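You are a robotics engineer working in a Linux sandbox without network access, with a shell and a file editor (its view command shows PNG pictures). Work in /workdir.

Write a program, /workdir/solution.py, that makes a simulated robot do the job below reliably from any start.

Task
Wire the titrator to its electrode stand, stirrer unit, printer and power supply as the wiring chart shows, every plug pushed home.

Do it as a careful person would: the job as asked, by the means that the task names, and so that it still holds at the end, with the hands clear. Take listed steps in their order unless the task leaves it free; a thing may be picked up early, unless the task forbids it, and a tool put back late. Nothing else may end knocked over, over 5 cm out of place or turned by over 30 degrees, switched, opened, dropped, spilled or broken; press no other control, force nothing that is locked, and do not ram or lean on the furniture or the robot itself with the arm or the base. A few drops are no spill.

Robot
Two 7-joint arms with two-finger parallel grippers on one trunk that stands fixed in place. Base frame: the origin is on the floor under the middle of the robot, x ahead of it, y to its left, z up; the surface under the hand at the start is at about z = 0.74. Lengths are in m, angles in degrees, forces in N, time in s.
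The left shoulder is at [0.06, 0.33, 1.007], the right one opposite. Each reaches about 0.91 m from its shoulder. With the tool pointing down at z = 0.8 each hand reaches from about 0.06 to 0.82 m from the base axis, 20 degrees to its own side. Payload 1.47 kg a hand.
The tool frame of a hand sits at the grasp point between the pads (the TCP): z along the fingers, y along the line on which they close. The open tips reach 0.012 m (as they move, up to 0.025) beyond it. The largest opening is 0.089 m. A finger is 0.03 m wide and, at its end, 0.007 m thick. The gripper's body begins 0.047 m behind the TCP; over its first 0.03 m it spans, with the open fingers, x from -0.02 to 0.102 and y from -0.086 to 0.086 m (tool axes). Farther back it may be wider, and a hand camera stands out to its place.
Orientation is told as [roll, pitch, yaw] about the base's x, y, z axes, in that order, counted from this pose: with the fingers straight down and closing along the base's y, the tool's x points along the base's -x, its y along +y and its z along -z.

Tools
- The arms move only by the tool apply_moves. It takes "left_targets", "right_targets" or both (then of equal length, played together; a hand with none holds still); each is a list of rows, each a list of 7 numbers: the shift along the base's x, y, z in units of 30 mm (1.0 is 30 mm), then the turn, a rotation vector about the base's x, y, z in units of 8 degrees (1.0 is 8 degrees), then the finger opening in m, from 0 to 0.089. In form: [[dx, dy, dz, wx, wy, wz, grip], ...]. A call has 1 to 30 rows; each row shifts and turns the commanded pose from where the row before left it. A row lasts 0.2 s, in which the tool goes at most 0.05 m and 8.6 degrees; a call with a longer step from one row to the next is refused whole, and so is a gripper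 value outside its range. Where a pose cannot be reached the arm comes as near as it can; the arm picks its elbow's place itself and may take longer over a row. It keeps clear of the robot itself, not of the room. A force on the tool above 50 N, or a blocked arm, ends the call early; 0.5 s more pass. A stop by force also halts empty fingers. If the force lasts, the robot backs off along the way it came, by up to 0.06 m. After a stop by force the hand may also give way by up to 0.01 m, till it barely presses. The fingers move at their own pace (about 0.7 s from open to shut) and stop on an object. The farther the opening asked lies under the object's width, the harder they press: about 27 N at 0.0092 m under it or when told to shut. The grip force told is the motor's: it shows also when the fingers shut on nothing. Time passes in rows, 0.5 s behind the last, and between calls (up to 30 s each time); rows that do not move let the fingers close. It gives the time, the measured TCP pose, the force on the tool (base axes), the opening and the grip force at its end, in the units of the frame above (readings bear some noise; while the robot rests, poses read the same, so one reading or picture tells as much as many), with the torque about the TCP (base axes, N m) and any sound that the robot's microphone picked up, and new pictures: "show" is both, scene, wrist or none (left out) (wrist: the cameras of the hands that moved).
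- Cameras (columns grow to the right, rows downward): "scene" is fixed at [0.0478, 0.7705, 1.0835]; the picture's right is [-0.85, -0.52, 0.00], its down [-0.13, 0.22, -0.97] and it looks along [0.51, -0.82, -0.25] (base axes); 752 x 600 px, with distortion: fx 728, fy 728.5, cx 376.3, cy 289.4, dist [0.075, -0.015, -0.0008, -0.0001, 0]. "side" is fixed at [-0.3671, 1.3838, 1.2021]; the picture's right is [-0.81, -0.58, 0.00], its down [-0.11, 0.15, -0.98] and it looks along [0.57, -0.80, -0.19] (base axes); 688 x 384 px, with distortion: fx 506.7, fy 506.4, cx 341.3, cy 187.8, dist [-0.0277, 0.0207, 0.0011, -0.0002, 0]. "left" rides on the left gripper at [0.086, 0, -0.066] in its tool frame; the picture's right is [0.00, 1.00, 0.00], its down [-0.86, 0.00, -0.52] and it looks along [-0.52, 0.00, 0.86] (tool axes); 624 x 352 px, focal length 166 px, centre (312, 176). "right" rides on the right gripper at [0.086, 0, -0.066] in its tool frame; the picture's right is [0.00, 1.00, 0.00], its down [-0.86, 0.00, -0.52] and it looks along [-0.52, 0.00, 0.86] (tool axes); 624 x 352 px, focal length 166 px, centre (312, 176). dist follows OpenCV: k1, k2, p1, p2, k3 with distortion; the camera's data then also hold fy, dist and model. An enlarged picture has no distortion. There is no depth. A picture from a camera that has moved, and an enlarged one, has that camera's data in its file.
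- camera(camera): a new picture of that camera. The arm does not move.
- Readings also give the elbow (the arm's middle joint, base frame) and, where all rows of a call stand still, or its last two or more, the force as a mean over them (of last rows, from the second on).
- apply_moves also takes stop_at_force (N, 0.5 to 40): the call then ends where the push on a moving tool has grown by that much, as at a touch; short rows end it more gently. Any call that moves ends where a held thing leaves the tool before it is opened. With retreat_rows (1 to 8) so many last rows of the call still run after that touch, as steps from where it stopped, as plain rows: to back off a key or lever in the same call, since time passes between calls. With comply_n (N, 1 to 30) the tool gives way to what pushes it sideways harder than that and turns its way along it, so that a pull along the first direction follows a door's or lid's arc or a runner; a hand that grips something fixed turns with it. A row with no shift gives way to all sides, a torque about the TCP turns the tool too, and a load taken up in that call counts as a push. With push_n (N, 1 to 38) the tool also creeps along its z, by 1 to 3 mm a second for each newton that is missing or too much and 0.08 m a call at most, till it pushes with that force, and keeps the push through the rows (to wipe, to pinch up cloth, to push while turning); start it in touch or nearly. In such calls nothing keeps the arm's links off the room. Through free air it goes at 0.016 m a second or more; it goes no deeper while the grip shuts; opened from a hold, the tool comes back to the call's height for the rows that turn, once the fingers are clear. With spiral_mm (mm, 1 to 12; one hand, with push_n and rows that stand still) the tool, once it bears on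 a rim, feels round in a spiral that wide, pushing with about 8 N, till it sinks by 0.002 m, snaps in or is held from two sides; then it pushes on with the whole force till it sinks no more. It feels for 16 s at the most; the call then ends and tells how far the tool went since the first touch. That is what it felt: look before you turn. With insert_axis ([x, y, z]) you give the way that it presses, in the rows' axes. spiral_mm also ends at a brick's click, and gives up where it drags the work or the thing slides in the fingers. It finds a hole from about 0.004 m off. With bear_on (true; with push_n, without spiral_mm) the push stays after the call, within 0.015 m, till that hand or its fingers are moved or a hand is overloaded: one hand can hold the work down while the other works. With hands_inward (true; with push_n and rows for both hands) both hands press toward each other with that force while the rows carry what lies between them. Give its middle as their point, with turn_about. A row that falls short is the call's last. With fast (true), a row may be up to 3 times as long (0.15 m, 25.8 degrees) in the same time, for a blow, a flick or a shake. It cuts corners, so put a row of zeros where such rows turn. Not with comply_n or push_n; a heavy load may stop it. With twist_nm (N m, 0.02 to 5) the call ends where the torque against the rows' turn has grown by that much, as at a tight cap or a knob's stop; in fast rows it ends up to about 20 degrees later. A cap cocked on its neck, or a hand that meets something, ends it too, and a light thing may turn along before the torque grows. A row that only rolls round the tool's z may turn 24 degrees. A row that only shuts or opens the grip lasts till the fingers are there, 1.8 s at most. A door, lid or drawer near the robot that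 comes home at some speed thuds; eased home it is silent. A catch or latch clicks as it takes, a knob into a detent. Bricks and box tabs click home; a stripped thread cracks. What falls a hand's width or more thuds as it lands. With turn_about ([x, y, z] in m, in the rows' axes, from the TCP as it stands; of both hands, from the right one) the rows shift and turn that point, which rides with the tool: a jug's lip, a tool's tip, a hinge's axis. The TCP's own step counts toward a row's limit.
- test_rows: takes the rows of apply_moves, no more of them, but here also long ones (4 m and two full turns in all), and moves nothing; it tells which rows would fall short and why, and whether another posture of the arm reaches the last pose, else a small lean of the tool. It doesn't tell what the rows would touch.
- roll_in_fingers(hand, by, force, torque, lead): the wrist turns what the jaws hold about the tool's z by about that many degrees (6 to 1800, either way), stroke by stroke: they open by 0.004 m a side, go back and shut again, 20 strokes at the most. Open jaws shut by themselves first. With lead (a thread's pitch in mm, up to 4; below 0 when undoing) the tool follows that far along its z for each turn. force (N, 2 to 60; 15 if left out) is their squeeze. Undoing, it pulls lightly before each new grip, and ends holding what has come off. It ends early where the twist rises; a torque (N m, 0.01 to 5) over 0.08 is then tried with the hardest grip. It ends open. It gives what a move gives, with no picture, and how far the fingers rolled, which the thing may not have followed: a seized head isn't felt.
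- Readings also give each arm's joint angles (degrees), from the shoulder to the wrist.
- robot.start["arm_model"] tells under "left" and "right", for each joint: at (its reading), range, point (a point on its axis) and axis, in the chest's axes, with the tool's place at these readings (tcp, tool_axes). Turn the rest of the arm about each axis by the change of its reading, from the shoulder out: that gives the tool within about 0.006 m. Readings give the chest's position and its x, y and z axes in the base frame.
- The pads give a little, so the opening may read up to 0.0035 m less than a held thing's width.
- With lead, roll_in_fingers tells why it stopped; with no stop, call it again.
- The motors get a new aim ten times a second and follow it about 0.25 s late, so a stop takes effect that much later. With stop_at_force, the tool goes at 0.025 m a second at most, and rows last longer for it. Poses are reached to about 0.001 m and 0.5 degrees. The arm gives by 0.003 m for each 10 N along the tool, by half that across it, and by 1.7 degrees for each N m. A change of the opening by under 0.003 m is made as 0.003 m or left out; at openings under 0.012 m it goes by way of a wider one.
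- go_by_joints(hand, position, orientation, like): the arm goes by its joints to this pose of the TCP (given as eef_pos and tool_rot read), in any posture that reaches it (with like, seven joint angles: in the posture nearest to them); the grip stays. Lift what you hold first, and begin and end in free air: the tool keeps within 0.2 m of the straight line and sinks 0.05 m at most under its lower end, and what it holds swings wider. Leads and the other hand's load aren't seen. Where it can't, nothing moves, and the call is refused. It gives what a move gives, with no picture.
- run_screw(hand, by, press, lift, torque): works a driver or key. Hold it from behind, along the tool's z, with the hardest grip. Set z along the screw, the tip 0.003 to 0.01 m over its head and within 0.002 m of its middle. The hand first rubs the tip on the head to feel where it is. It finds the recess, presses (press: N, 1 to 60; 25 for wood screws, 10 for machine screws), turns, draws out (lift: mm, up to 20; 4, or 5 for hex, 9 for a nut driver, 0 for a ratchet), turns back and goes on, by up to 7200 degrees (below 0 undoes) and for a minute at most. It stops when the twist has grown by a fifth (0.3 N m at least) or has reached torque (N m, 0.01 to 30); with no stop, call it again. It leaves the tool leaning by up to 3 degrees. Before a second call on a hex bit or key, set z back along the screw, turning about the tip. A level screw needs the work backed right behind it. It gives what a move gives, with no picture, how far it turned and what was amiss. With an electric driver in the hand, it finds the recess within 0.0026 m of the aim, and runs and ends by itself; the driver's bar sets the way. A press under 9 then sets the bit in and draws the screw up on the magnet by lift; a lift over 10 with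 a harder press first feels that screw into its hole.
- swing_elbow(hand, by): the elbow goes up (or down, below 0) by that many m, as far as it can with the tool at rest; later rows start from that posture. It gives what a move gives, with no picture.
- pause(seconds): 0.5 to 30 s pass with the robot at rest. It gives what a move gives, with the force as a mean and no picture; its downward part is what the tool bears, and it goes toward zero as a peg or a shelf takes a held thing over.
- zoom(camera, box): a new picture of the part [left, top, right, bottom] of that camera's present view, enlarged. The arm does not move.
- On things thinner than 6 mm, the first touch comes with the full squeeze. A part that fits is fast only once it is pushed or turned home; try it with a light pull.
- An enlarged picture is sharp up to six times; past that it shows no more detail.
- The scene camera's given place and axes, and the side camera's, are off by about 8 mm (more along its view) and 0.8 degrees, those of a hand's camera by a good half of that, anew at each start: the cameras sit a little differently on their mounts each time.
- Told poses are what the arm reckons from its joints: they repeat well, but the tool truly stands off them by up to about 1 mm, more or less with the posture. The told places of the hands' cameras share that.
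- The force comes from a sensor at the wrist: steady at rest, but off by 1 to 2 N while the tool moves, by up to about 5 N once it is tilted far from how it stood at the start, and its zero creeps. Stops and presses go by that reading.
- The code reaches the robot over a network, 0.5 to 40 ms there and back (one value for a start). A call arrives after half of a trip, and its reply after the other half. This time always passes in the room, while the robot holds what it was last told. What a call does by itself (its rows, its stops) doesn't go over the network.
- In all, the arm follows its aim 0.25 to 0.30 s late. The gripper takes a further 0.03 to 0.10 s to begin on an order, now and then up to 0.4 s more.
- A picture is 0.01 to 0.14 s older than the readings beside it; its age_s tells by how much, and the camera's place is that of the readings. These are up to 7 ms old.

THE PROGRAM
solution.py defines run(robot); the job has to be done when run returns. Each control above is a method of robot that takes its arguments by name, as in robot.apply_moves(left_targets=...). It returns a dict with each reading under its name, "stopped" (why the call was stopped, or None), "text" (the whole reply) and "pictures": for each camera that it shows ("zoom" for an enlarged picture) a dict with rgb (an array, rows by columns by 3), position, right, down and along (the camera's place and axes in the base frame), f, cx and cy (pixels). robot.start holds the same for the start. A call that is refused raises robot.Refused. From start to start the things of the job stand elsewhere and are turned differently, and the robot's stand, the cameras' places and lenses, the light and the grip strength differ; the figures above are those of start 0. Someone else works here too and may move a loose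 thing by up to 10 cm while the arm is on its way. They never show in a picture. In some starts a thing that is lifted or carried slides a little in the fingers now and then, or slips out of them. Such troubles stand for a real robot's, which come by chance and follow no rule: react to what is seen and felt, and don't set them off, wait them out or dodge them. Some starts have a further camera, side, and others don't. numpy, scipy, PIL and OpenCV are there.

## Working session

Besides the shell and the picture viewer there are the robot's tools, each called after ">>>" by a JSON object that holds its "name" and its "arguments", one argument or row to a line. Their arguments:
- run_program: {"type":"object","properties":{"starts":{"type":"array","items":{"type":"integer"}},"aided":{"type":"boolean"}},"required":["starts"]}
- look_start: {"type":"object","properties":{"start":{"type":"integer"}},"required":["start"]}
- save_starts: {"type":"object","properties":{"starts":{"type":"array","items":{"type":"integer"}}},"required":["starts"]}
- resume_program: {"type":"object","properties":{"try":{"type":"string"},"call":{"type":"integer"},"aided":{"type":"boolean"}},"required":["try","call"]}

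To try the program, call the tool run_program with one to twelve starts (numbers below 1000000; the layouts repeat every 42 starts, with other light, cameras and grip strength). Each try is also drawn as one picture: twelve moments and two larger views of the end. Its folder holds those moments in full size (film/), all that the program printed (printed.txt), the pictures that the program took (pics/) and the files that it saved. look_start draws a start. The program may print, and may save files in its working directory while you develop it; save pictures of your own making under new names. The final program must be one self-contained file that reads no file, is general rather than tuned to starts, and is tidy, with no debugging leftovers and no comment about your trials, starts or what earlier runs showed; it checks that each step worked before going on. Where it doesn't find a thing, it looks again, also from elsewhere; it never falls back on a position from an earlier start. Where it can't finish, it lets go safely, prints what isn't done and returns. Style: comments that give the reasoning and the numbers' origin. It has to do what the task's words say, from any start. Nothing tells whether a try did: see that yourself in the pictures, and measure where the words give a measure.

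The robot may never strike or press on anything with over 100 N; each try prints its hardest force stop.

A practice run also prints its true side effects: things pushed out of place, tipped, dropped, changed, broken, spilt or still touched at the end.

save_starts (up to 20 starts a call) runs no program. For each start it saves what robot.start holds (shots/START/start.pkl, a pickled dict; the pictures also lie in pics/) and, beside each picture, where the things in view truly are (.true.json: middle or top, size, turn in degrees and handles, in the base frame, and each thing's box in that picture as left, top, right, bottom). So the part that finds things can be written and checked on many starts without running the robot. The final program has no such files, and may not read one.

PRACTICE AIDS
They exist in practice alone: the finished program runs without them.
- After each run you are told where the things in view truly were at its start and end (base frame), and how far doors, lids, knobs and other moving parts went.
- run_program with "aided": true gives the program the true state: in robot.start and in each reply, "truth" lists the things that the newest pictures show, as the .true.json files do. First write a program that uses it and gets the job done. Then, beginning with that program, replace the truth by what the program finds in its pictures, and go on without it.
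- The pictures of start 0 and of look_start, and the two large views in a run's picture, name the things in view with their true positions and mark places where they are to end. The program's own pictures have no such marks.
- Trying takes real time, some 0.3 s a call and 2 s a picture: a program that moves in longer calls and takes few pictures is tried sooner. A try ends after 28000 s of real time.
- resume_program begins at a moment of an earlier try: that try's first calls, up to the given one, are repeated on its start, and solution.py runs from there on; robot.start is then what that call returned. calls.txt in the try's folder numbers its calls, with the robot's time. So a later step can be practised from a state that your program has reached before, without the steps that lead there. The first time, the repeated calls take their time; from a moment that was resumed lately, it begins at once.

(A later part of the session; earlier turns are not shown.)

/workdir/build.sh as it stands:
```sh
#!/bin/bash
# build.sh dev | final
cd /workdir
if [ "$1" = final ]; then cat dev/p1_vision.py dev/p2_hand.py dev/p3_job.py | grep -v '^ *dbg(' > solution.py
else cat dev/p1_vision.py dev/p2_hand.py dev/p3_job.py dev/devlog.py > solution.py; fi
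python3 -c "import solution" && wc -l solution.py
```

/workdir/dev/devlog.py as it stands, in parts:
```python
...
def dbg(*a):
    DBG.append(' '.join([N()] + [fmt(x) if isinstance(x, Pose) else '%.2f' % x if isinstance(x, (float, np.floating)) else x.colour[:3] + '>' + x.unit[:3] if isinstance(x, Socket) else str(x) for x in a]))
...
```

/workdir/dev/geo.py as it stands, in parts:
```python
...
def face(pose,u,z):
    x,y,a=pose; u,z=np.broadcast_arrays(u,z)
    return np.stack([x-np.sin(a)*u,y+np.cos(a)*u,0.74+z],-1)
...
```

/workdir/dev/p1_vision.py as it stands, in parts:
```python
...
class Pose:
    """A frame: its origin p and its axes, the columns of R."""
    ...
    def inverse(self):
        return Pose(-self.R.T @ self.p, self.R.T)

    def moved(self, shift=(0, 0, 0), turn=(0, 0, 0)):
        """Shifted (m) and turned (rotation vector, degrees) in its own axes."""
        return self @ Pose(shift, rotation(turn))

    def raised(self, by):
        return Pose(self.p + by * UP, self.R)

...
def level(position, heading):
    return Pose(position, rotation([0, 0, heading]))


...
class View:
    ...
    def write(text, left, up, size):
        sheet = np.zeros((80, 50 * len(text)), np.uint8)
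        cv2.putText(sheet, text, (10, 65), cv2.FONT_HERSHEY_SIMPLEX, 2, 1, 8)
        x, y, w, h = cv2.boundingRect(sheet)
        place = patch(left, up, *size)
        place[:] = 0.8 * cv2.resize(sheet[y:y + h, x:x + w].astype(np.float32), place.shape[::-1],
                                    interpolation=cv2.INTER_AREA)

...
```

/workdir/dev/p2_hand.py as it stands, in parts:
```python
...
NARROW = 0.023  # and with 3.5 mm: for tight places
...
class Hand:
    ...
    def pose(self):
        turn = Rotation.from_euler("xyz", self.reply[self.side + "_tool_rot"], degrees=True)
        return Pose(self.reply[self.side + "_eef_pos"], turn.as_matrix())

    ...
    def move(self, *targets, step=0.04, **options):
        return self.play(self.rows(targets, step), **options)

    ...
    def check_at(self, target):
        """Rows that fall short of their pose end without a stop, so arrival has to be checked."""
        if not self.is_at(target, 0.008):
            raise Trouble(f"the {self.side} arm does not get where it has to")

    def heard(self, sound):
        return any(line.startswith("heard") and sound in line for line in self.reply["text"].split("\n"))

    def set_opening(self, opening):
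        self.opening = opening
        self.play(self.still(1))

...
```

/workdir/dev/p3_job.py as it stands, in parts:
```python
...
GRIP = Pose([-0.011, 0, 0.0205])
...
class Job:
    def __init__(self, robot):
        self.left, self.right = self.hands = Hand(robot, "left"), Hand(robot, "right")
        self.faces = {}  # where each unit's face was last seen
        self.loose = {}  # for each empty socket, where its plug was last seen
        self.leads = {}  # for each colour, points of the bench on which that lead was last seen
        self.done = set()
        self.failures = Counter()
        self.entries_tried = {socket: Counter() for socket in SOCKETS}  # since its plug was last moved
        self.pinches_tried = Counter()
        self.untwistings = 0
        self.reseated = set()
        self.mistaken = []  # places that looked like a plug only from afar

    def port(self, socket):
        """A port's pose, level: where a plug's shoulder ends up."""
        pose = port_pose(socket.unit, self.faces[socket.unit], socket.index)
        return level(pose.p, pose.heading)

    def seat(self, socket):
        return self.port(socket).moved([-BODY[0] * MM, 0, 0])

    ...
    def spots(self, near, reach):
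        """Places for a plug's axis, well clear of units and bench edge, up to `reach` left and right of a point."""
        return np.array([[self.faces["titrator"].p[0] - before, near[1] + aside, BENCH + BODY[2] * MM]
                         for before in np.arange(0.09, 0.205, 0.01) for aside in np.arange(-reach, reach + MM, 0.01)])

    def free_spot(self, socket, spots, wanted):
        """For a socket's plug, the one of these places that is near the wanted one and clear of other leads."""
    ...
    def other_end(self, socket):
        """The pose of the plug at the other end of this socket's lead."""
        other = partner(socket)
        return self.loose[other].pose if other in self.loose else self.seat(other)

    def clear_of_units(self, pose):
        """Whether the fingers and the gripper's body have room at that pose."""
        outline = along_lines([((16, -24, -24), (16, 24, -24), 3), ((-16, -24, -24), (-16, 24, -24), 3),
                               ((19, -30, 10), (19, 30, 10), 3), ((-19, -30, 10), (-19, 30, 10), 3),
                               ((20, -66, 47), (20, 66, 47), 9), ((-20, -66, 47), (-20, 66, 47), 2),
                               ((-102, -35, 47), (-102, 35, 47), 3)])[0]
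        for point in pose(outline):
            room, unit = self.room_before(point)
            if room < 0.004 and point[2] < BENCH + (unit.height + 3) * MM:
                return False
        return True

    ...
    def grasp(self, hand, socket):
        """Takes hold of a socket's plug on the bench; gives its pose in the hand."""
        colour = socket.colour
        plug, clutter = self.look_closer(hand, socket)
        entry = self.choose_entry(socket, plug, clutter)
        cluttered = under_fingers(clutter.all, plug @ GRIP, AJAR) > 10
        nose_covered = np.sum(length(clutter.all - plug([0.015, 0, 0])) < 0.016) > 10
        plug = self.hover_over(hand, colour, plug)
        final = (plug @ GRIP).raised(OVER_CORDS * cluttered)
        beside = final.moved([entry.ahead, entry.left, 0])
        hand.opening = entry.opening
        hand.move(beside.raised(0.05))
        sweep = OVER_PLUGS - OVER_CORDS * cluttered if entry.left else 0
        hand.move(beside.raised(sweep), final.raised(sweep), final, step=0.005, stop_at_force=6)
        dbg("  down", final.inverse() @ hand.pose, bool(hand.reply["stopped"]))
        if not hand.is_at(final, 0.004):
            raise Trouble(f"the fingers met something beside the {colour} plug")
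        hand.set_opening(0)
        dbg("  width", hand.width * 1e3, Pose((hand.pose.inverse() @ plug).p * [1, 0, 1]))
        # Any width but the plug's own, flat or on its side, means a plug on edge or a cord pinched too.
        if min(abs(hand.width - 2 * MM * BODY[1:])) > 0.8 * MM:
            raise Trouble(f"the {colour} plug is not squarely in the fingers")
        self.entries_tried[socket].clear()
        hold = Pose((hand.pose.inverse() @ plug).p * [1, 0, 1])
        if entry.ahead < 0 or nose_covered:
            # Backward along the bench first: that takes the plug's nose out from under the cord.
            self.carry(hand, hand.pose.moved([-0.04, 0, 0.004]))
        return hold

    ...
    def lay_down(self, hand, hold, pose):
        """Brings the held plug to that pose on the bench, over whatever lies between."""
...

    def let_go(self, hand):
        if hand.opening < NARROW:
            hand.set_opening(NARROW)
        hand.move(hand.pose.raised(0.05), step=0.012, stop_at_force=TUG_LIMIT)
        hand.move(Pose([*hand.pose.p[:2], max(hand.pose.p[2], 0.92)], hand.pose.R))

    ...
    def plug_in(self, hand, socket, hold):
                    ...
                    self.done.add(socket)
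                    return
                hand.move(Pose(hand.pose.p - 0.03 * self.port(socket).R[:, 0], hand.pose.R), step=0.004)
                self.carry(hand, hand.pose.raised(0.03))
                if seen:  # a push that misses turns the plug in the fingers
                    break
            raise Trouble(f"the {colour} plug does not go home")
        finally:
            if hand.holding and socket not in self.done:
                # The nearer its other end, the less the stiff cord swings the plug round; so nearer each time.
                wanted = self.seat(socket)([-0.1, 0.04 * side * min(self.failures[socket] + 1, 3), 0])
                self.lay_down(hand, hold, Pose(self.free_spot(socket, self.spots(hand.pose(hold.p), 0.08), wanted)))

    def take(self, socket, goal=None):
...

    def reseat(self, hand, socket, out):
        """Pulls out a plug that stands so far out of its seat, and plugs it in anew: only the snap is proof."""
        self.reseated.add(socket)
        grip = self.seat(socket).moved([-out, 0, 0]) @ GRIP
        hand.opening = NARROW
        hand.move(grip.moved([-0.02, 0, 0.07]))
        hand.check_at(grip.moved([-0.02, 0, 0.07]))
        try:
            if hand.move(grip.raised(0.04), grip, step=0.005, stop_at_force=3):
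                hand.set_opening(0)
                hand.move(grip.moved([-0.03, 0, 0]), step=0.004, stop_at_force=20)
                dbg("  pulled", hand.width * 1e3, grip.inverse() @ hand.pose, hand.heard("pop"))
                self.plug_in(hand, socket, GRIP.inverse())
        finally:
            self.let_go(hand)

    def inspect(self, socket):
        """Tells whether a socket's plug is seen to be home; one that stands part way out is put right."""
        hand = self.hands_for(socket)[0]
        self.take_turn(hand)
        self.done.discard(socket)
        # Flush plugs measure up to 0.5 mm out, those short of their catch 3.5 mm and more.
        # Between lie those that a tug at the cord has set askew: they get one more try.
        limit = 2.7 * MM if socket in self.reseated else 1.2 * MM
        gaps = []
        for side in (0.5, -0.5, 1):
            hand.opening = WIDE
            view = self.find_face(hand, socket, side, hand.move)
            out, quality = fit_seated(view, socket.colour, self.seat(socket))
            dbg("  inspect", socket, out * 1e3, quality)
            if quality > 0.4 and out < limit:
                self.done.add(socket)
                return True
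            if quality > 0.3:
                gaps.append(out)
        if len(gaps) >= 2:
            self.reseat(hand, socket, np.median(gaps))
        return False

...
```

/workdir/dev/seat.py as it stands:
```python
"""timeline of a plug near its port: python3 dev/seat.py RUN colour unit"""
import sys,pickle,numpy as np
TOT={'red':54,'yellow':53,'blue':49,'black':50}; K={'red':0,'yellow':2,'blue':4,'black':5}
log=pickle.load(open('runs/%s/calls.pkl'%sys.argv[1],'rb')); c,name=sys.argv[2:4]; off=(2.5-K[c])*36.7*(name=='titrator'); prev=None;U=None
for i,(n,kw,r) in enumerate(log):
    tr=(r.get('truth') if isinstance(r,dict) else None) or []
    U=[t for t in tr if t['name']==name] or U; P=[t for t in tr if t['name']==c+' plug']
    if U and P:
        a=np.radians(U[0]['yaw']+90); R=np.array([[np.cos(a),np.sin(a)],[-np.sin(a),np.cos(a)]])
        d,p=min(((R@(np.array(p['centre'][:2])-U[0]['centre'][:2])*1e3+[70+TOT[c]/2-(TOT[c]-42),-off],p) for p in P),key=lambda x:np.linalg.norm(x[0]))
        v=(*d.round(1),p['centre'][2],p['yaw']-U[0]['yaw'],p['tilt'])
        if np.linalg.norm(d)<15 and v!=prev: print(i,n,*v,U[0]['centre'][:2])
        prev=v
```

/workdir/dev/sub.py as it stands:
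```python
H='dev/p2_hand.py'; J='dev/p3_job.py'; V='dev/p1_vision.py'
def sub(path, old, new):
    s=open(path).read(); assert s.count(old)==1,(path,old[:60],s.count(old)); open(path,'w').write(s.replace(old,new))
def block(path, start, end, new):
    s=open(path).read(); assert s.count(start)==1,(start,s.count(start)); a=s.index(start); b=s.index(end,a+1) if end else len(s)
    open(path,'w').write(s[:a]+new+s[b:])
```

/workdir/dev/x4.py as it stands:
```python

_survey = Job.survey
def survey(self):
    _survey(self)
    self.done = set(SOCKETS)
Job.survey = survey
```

View /workdir/v/m1.png

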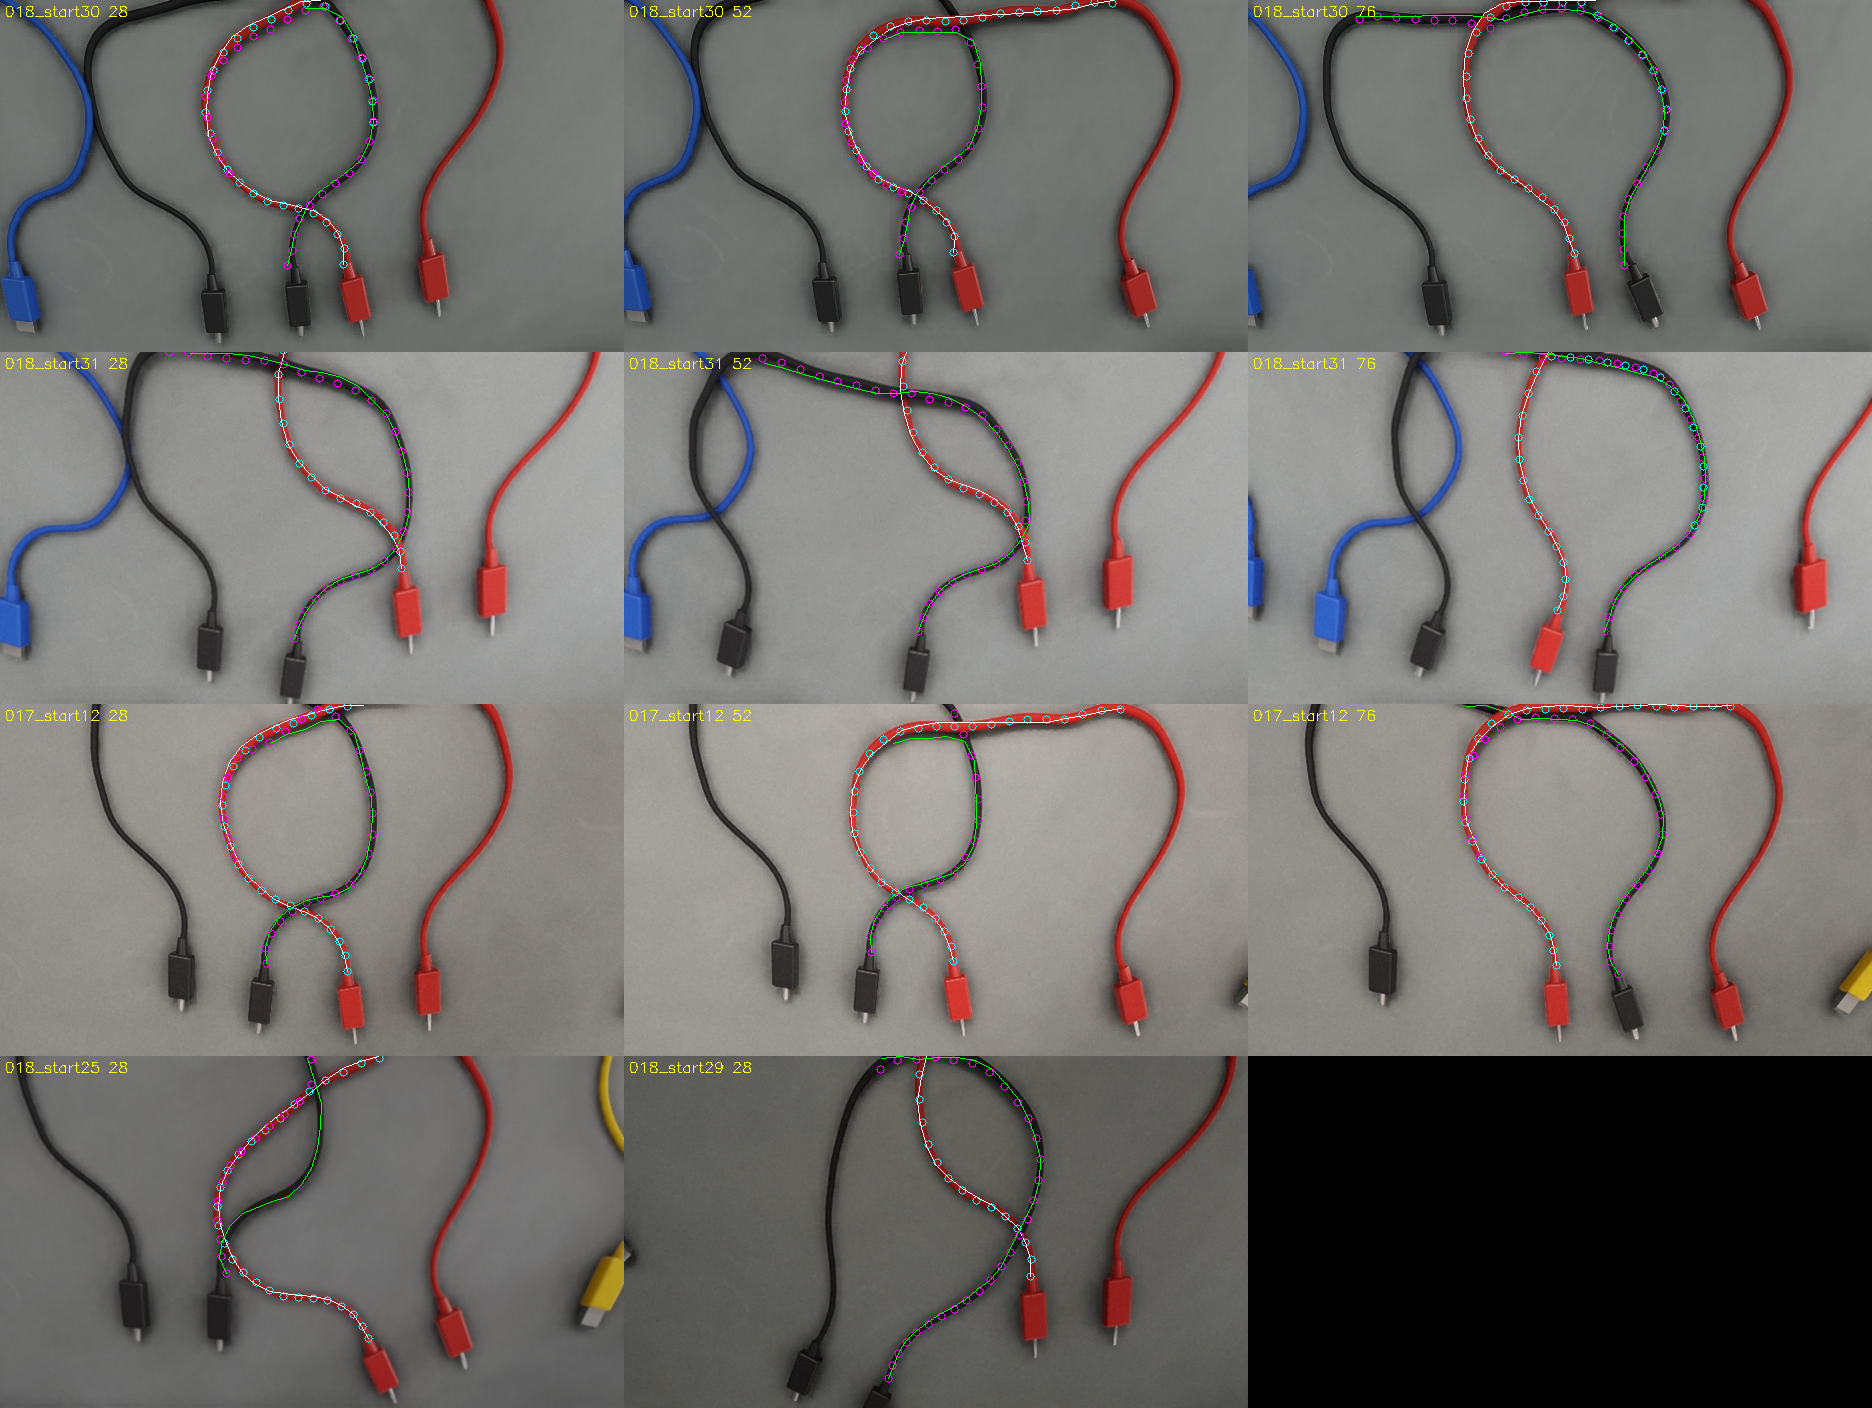

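```bash
cd /workdir && PYTHONPATH=dev python3 - <<'EOF'
from sub import *
sub(J,'''        colour = socket.colour
        # To the side where its cord trails, the plug and the fingers hide the least of the face.
        side = np.copysign(1, self.other_end(socket).p[1] - self.port(socket).p[1])
        try:
''','''        colour = socket.colour
        side = self.cord_side(socket)  # from there, the plug and the fingers hide the least of the face
        try:
''')
sub(J,'''            if hand.holding and socket not in self.done:
                # The nearer its other end, the less the stiff cord swings the plug round; so nearer each time.
                wanted = self.seat(socket)([-0.1, 0.04 * side * min(self.failures[socket] + 1, 3), 0])
                self.lay_down(hand, hold, Pose(self.free_spot(socket, self.spots(hand.pose(hold.p), 0.08), wanted)))
''','''            if hand.holding and socket not in self.done:
                self.put_aside(hand, socket, hold)
''')
sub(J,'''    def let_go(self, hand):
''','''    def put_aside(self, hand, socket, hold):
        """Lays the held plug before its socket, where it can be taken properly."""
        # The nearer its other end, the less the stiff cord swings the plug round; so nearer each time.
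        wanted = self.seat(socket)([-0.1, 0.04 * self.cord_side(socket) * min(self.failures[socket] + 1, 3), 0])
        self.lay_down(hand, hold, Pose(self.free_spot(socket, self.spots(hand.pose(hold.p), 0.08), wanted)))

    def let_go(self, hand):
''')
sub(J,'''    def clear_of_units(self, pose):
''','''    def cord_side(self, socket):
        """1 if the cord leads to the left from this socket, else -1."""
        return np.copysign(1, self.other_end(socket).p[1] - self.port(socket).p[1])

    def clear_of_units(self, pose):
''')
block(J,'    def reseat(self, hand, socket, out):','    def inspect(self, socket):','''    def unplug(self, hand, socket, out):
        """Pulls out a plug that stands so far out of its seat. It is plugged in anew, as only the snap is proof."""
        self.unplugged.add(socket)
        grip = self.seat(socket).moved([-out, 0, 0]) @ GRIP
        hand.opening = NARROW
        hand.move(grip.moved([-0.02, 0, 0.07]))
        hand.check_at(grip.moved([-0.02, 0, 0.07]))
        try:
            if hand.move(grip.raised(0.04), grip, step=0.005, stop_at_force=3):
                hand.set_opening(0)
                hand.move(grip.moved([-0.03, 0, 0]), step=0.004, stop_at_force=20)
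                dbg("  pulled", hand.width * 1e3, grip.inverse() @ hand.pose, hand.heard("pop"))
                # Such a plug is askew in the fingers, too; taken off the bench it is level.
                self.put_aside(hand, socket, GRIP.inverse())
        finally:
            self.let_go(hand)

''')
import re
s=open(J).read().replace('self.reseated','self.unplugged').replace('self.reseat(','self.unplug(').replace('one that stands part way out is put right','one that stands part way out is pulled out')
open(J,'w').write(s)
EOF
grep -n "unplug" dev/p3_job.py; sed -n '/def unplug/,/def attempt/p' dev/p3_job.py; cat dev/p1_vision.py dev/p2_hand.py dev/p3_job.py dev/x4.py dev/devlog.py > solution.py; python3 -c "import solution"
```

```text
127:        self.unplugged = set()
666:    def unplug(self, hand, socket, out):
668:        self.unplugged.add(socket)
690:        limit = 2.7 * MM if socket in self.unplugged else 1.2 * MM
703:            self.unplug(hand, socket, np.median(gaps))
    def unplug(self, hand, socket, out):
        """Pulls out a plug that stands so far out of its seat. It is plugged in anew, as only the snap is proof."""
        self.unplugged.add(socket)
        grip = self.seat(socket).moved([-out, 0, 0]) @ GRIP
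        hand.opening = NARROW
        hand.move(grip.moved([-0.02, 0, 0.07]))
        hand.check_at(grip.moved([-0.02, 0, 0.07]))
        try:
            if hand.move(grip.raised(0.04), grip, step=0.005, stop_at_force=3):
                hand.set_opening(0)
                hand.move(grip.moved([-0.03, 0, 0]), step=0.004, stop_at_force=20)
                dbg("  pulled", hand.width * 1e3, grip.inverse() @ hand.pose, hand.heard("pop"))
                # Such a plug is askew in the fingers, too; taken off the bench it is level.
                self.put_aside(hand, socket, GRIP.inverse())
        finally:
            self.let_go(hand)

    def inspect(self, socket):
        """Tells whether a socket's plug is seen to be home; one that stands part way out is pulled out."""
        hand = self.hands_for(socket)[0]
        self.take_turn(hand)
        self.done.discard(socket)
        # Flush plugs measure up to 0.5 mm out, those short of their catch 3.5 mm and more.
        # Between lie those that a tug at the cord has set askew: they get one more try.
        limit = 2.7 * MM if socket in self.unplugged else 1.2 * MM
        gaps = []
        for side in (0.5, -0.5, 1):
            hand.opening = WIDE
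            view = self.find_face(hand, socket, side, hand.move)
            out, quality = fit_seated(view, socket.colour, self.seat(socket))
            dbg("  inspect", socket, out * 1e3, quality)
            if quality > 0.4 and out < limit:
                self.done.add(socket)
                return True
            if quality > 0.3:
                gaps.append(out)
        if len(gaps) >= 2:
            self.unplug(hand, socket, np.median(gaps))
        return False

    def attempt(self, step, socket, *more):
```

>>> {"name": "resume_program", "arguments": {
  "try": "018_start31",
  "call": 412,
  "aided": true
}}

```text
start 31: the program ran to its end; ended at 1063 s after 134 calls; force stops 0; side effects: none; picture: runs/023_start31/film.png
truly, at the start (base frame, m): red lead middle [0.273, 0.067, 0.743]; red plug middle [0.373, 0.118, 0.746], turned -77.0 degrees; red plug middle [0.386, 0.064, 0.747], turned -77.0 degrees; yellow lead middle [0.234, 0.38, 0.739]; yellow plug middle [0.345, 0.373, 0.746], turned -108.0 degrees; yellow plug middle [0.327, 0.32, 0.746], turned -108.0 degrees; blue lead middle [0.282, -0.195, 0.742]; blue plug middle [0.391, -0.207, 0.746], turned -108.0 degrees; blue plug middle [0.368, -0.257, 0.746], turned -112.0 degrees; black lead middle [0.314, -0.025, 0.744]; black plug middle [0.428, -0.015, 0.746], turned -100.0 degrees; black plug middle [0.408, -0.073, 0.746], turned -100.0 degrees; stirrer unit middle [0.588, 0.255, 0.779], turned -90.0 degrees; titrator middle [0.573, 0.05, 0.821], turned -91.0 degrees; printer middle [0.548, -0.143, 0.787], turned -89.0 degrees; electrode stand middle [0.582, 0.377, 0.85], turned -86.0 degrees
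truly, at the end (base frame, m): red lead middle [0.386, 0.257, 0.758]; red plug middle [0.499, 0.371, 0.785], turned -86.0 degrees; red plug middle [0.492, 0.147, 0.785], turned -92.0 degrees; yellow lead middle [0.387, 0.165, 0.761]; yellow plug middle [0.504, 0.255, 0.785], turned -90.0 degrees; yellow plug middle [0.49, 0.071, 0.785], turned -92.0 degrees; blue lead middle [0.363, -0.072, 0.757]; blue plug middle [0.486, -0.005, 0.785], turned -91.0 degrees; blue plug middle [0.46, -0.144, 0.786], turned -89.0 degrees; black lead middle [0.387, -0.167, 0.757]; black plug middle [0.485, -0.043, 0.785], turned -91.0 degrees; black plug middle [0.495, -0.281, 0.785], turned -88.0 degrees; electrode stand middle [0.582, 0.377, 0.85], turned -86.0 degrees
```

```bash
cd /workdir && cat runs/023_start31/printed.txt; cut -c1-170 runs/023_start31/dbg.txt | grep -v "plugs \|  face\|wound"; python3 dev/seat.py 023_start31 blue printer | tail -8
```

```text
[8] left calibrated 0.91 [-0.4 3.5 12.6|-0.1 0.1 -0.3]
[18] right calibrated 0.76 [-1.3 0.0 1.1|-0.4 -0.3 0.3]
[21] survey ele 0.69 [518.0 373.1 786.0|0.0 0.0 0.0] tit 0.67 [510.6 51.1 786.0|0.0 0.0 -3.0] pow 0.64 [512.9 -279.6 786.0|0.0 0.0 3.0] pri 0.62 [479.5 -145.3 786.0|0.0 0
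[31] survey pow 0.69 [510.9 -281.1 786.0|0.0 0.0 3.0] ele 0.69 [518.0 373.1 786.0|0.0 0.0 0.0] tit 0.67 [510.6 51.1 786.0|0.0 0.0 -3.0] pri 0.64 [479.8 -146.3 786.0|0.0 0
[41] survey ele 0.71 [517.2 372.7 786.0|0.0 0.0 3.0] pow 0.69 [510.9 -281.1 786.0|0.0 0.0 3.0] tit 0.67 [510.6 51.1 786.0|0.0 0.0 -3.0] pri 0.64 [479.8 -146.3 786.0|0.0 0
[48] face titrator 0.67 fit [-8.9 1.7 3.6|-0.0 0.0 1.5] 1.00
[48] inspect yel>tit -1.04 1.00
[50] face titrator 0.65 fit [0.0 2.5 0.3|-0.0 0.0 -0.0] 0.99
[50] inspect red>tit -1.30 1.00
[52] face stirrer unit 0.61 fit [-3.6 0.1 2.5|0.1 0.1 0.3] 1.00
[52] inspect yel>sti -0.81 1.00
[54] face electrode stand 0.70 fit [-4.2 0.4 2.5|0.0 0.1 0.9] 1.00
[54] inspect red>ele -0.81 1.00
[58] face power supply 0.72 fit [-0.3 1.4 1.4|0.0 0.1 -0.8] 1.00
[58] inspect bla>pow -1.03 0.71
[60] face printer 0.76 fit [-1.0 2.2 1.9|0.0 0.2 -1.7] 1.00
[60] inspect blu>pri 2.89 1.00
[62] face printer 0.75 fit [0.1 -1.4 -0.2|-0.2 -0.0 -0.5] 1.00
[62] inspect blu>pri 2.23 0.79
[64] face printer 0.76 fit [-0.7 2.5 0.7|0.2 -0.1 0.9] 1.00
[64] inspect blu>pri 2.89 1.00
[68] pulled 16.00 [-30.3 0.9 0.1|-0.1 0.1 0.0] True
[68] lay down [401.8 -113.6 746.5|0.0 0.0 0.0]
[76] face titrator 0.66 fit [-1.2 -5.8 -1.7|-0.0 0.1 -0.1] 0.99
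[76] inspect bla>tit -1.29 0.68
[78] face titrator 0.69 fit [0.0 1.4 0.4|0.0 -0.0 0.1] 1.00
[78] inspect blu>tit -1.20 1.00
[82] plan 0.00 blu>pri
[88] above 0.94 [0.2 0.7 0.0|0.0 0.0 -0.9] 1.00
[88] entry [0. 0. 30.] 0 direct 0 solid 0
[91] hover [-0.8 0.2 0.0|0.0 0.0 0.3] 0.97
[93] down [0.9 -0.4 0.6|0.1 0.2 0.1] False
[94] width 16.00 [10.2 0.0 -20.2|0.0 0.0 0.0]
[97] hold 16.00 [11.5 0.1 -20.5|-0.0 2.2 -0.1] 1.00
[99] face printer 0.87 fit [-3.5 0.9 -0.1|0.1 0.1 -0.7] 1.00
[102] hold 16.00 [11.4 0.1 -20.4|-0.0 2.2 -0.1] 1.00
[102] lineup face [0.2 -1.2 -2.8|0.0 0.0 0.0] 1.00
[105] touch [3.92 -0.02 -1.43] [-0.7 0.11 -1.]
[106] push [5.29 0.08 -1.17] [-4.9 0.19 -0.6] 
[107] push [5.78 -0.07 -1.27] [-9.31 -0.44 3.1] 
[108] push [7.08 0.07 -1.15] [-9.69 0.37 1.3] 
[109] push [12.18 -0.26 -1.09] [-7.39 0.53 -1.3] SNAP
[110] eased [12.28 -0.32 -1.09] [0.11 0.7 -3.6]
[110] pushed True 7.39 slid 2.78
[117] face titrator 0.69 fit [0.7 1.7 1.5|0.1 -0.2 0.1] 1.00
[117] inspect yel>tit -1.35 1.00
[119] face titrator 0.66 fit [0.7 3.3 -0.6|-0.0 0.0 -0.1] 0.98
[119] inspect red>tit -1.19 1.00
[121] face stirrer unit 0.61 fit [-0.2 0.5 0.1|-0.1 -0.0 -0.1] 1.00
[121] inspect yel>sti -0.78 1.00
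[123] face electrode stand 0.70 fit [-0.0 0.8 -0.3|-0.0 -0.0 -0.1] 1.00
[123] inspect red>ele -0.84 1.00
[127] face power supply 0.74 fit [0.6 0.9 0.2|-0.0 -0.0 -0.1] 1.00
[127] inspect bla>pow -0.69 0.67
[129] face printer 0.77 fit [-2.0 0.5 2.6|0.0 0.2 -0.1] 1.00
[129] inspect blu>pri -1.78 1.00
[131] face titrator 0.68 fit [-1.1 -6.3 -1.0|-0.0 0.1 0.1] 1.00
[131] inspect bla>tit -1.05 0.68
[133] face titrator 0.71 fit [-0.5 1.3 0.3|0.0 0.0 0.0] 0.99
[133] inspect blu>tit -1.10 1.00
calls 135 real 389
103 apply_moves -14.5 0.8 0.786 0.0 88 [0.546, -0.143]
104 apply_moves -14.5 0.8 0.786 0.0 89 [0.546, -0.143]
105 apply_moves -6.5 0.6 0.786 0.0 89 [0.546, -0.143]
106 apply_moves -5.5 0.6 0.786 0.0 88 [0.546, -0.143]
107 apply_moves -4.5 0.6 0.786 0.0 88 [0.546, -0.143]
108 apply_moves -3.5 0.6 0.786 0.0 88 [0.546, -0.143]
109 apply_moves 1.5 0.5 0.786 0.0 88 [0.546, -0.143]
111 apply_moves 1.5 0.5 0.786 0.0 89 [0.546, -0.143]
```

```bash
cd /workdir && ./build.sh dev && for p in p1_vision p2_hand p3_job; do cp dev/$p.py dev/${p}_024.py; done
```

```text
1735 solution.py
```

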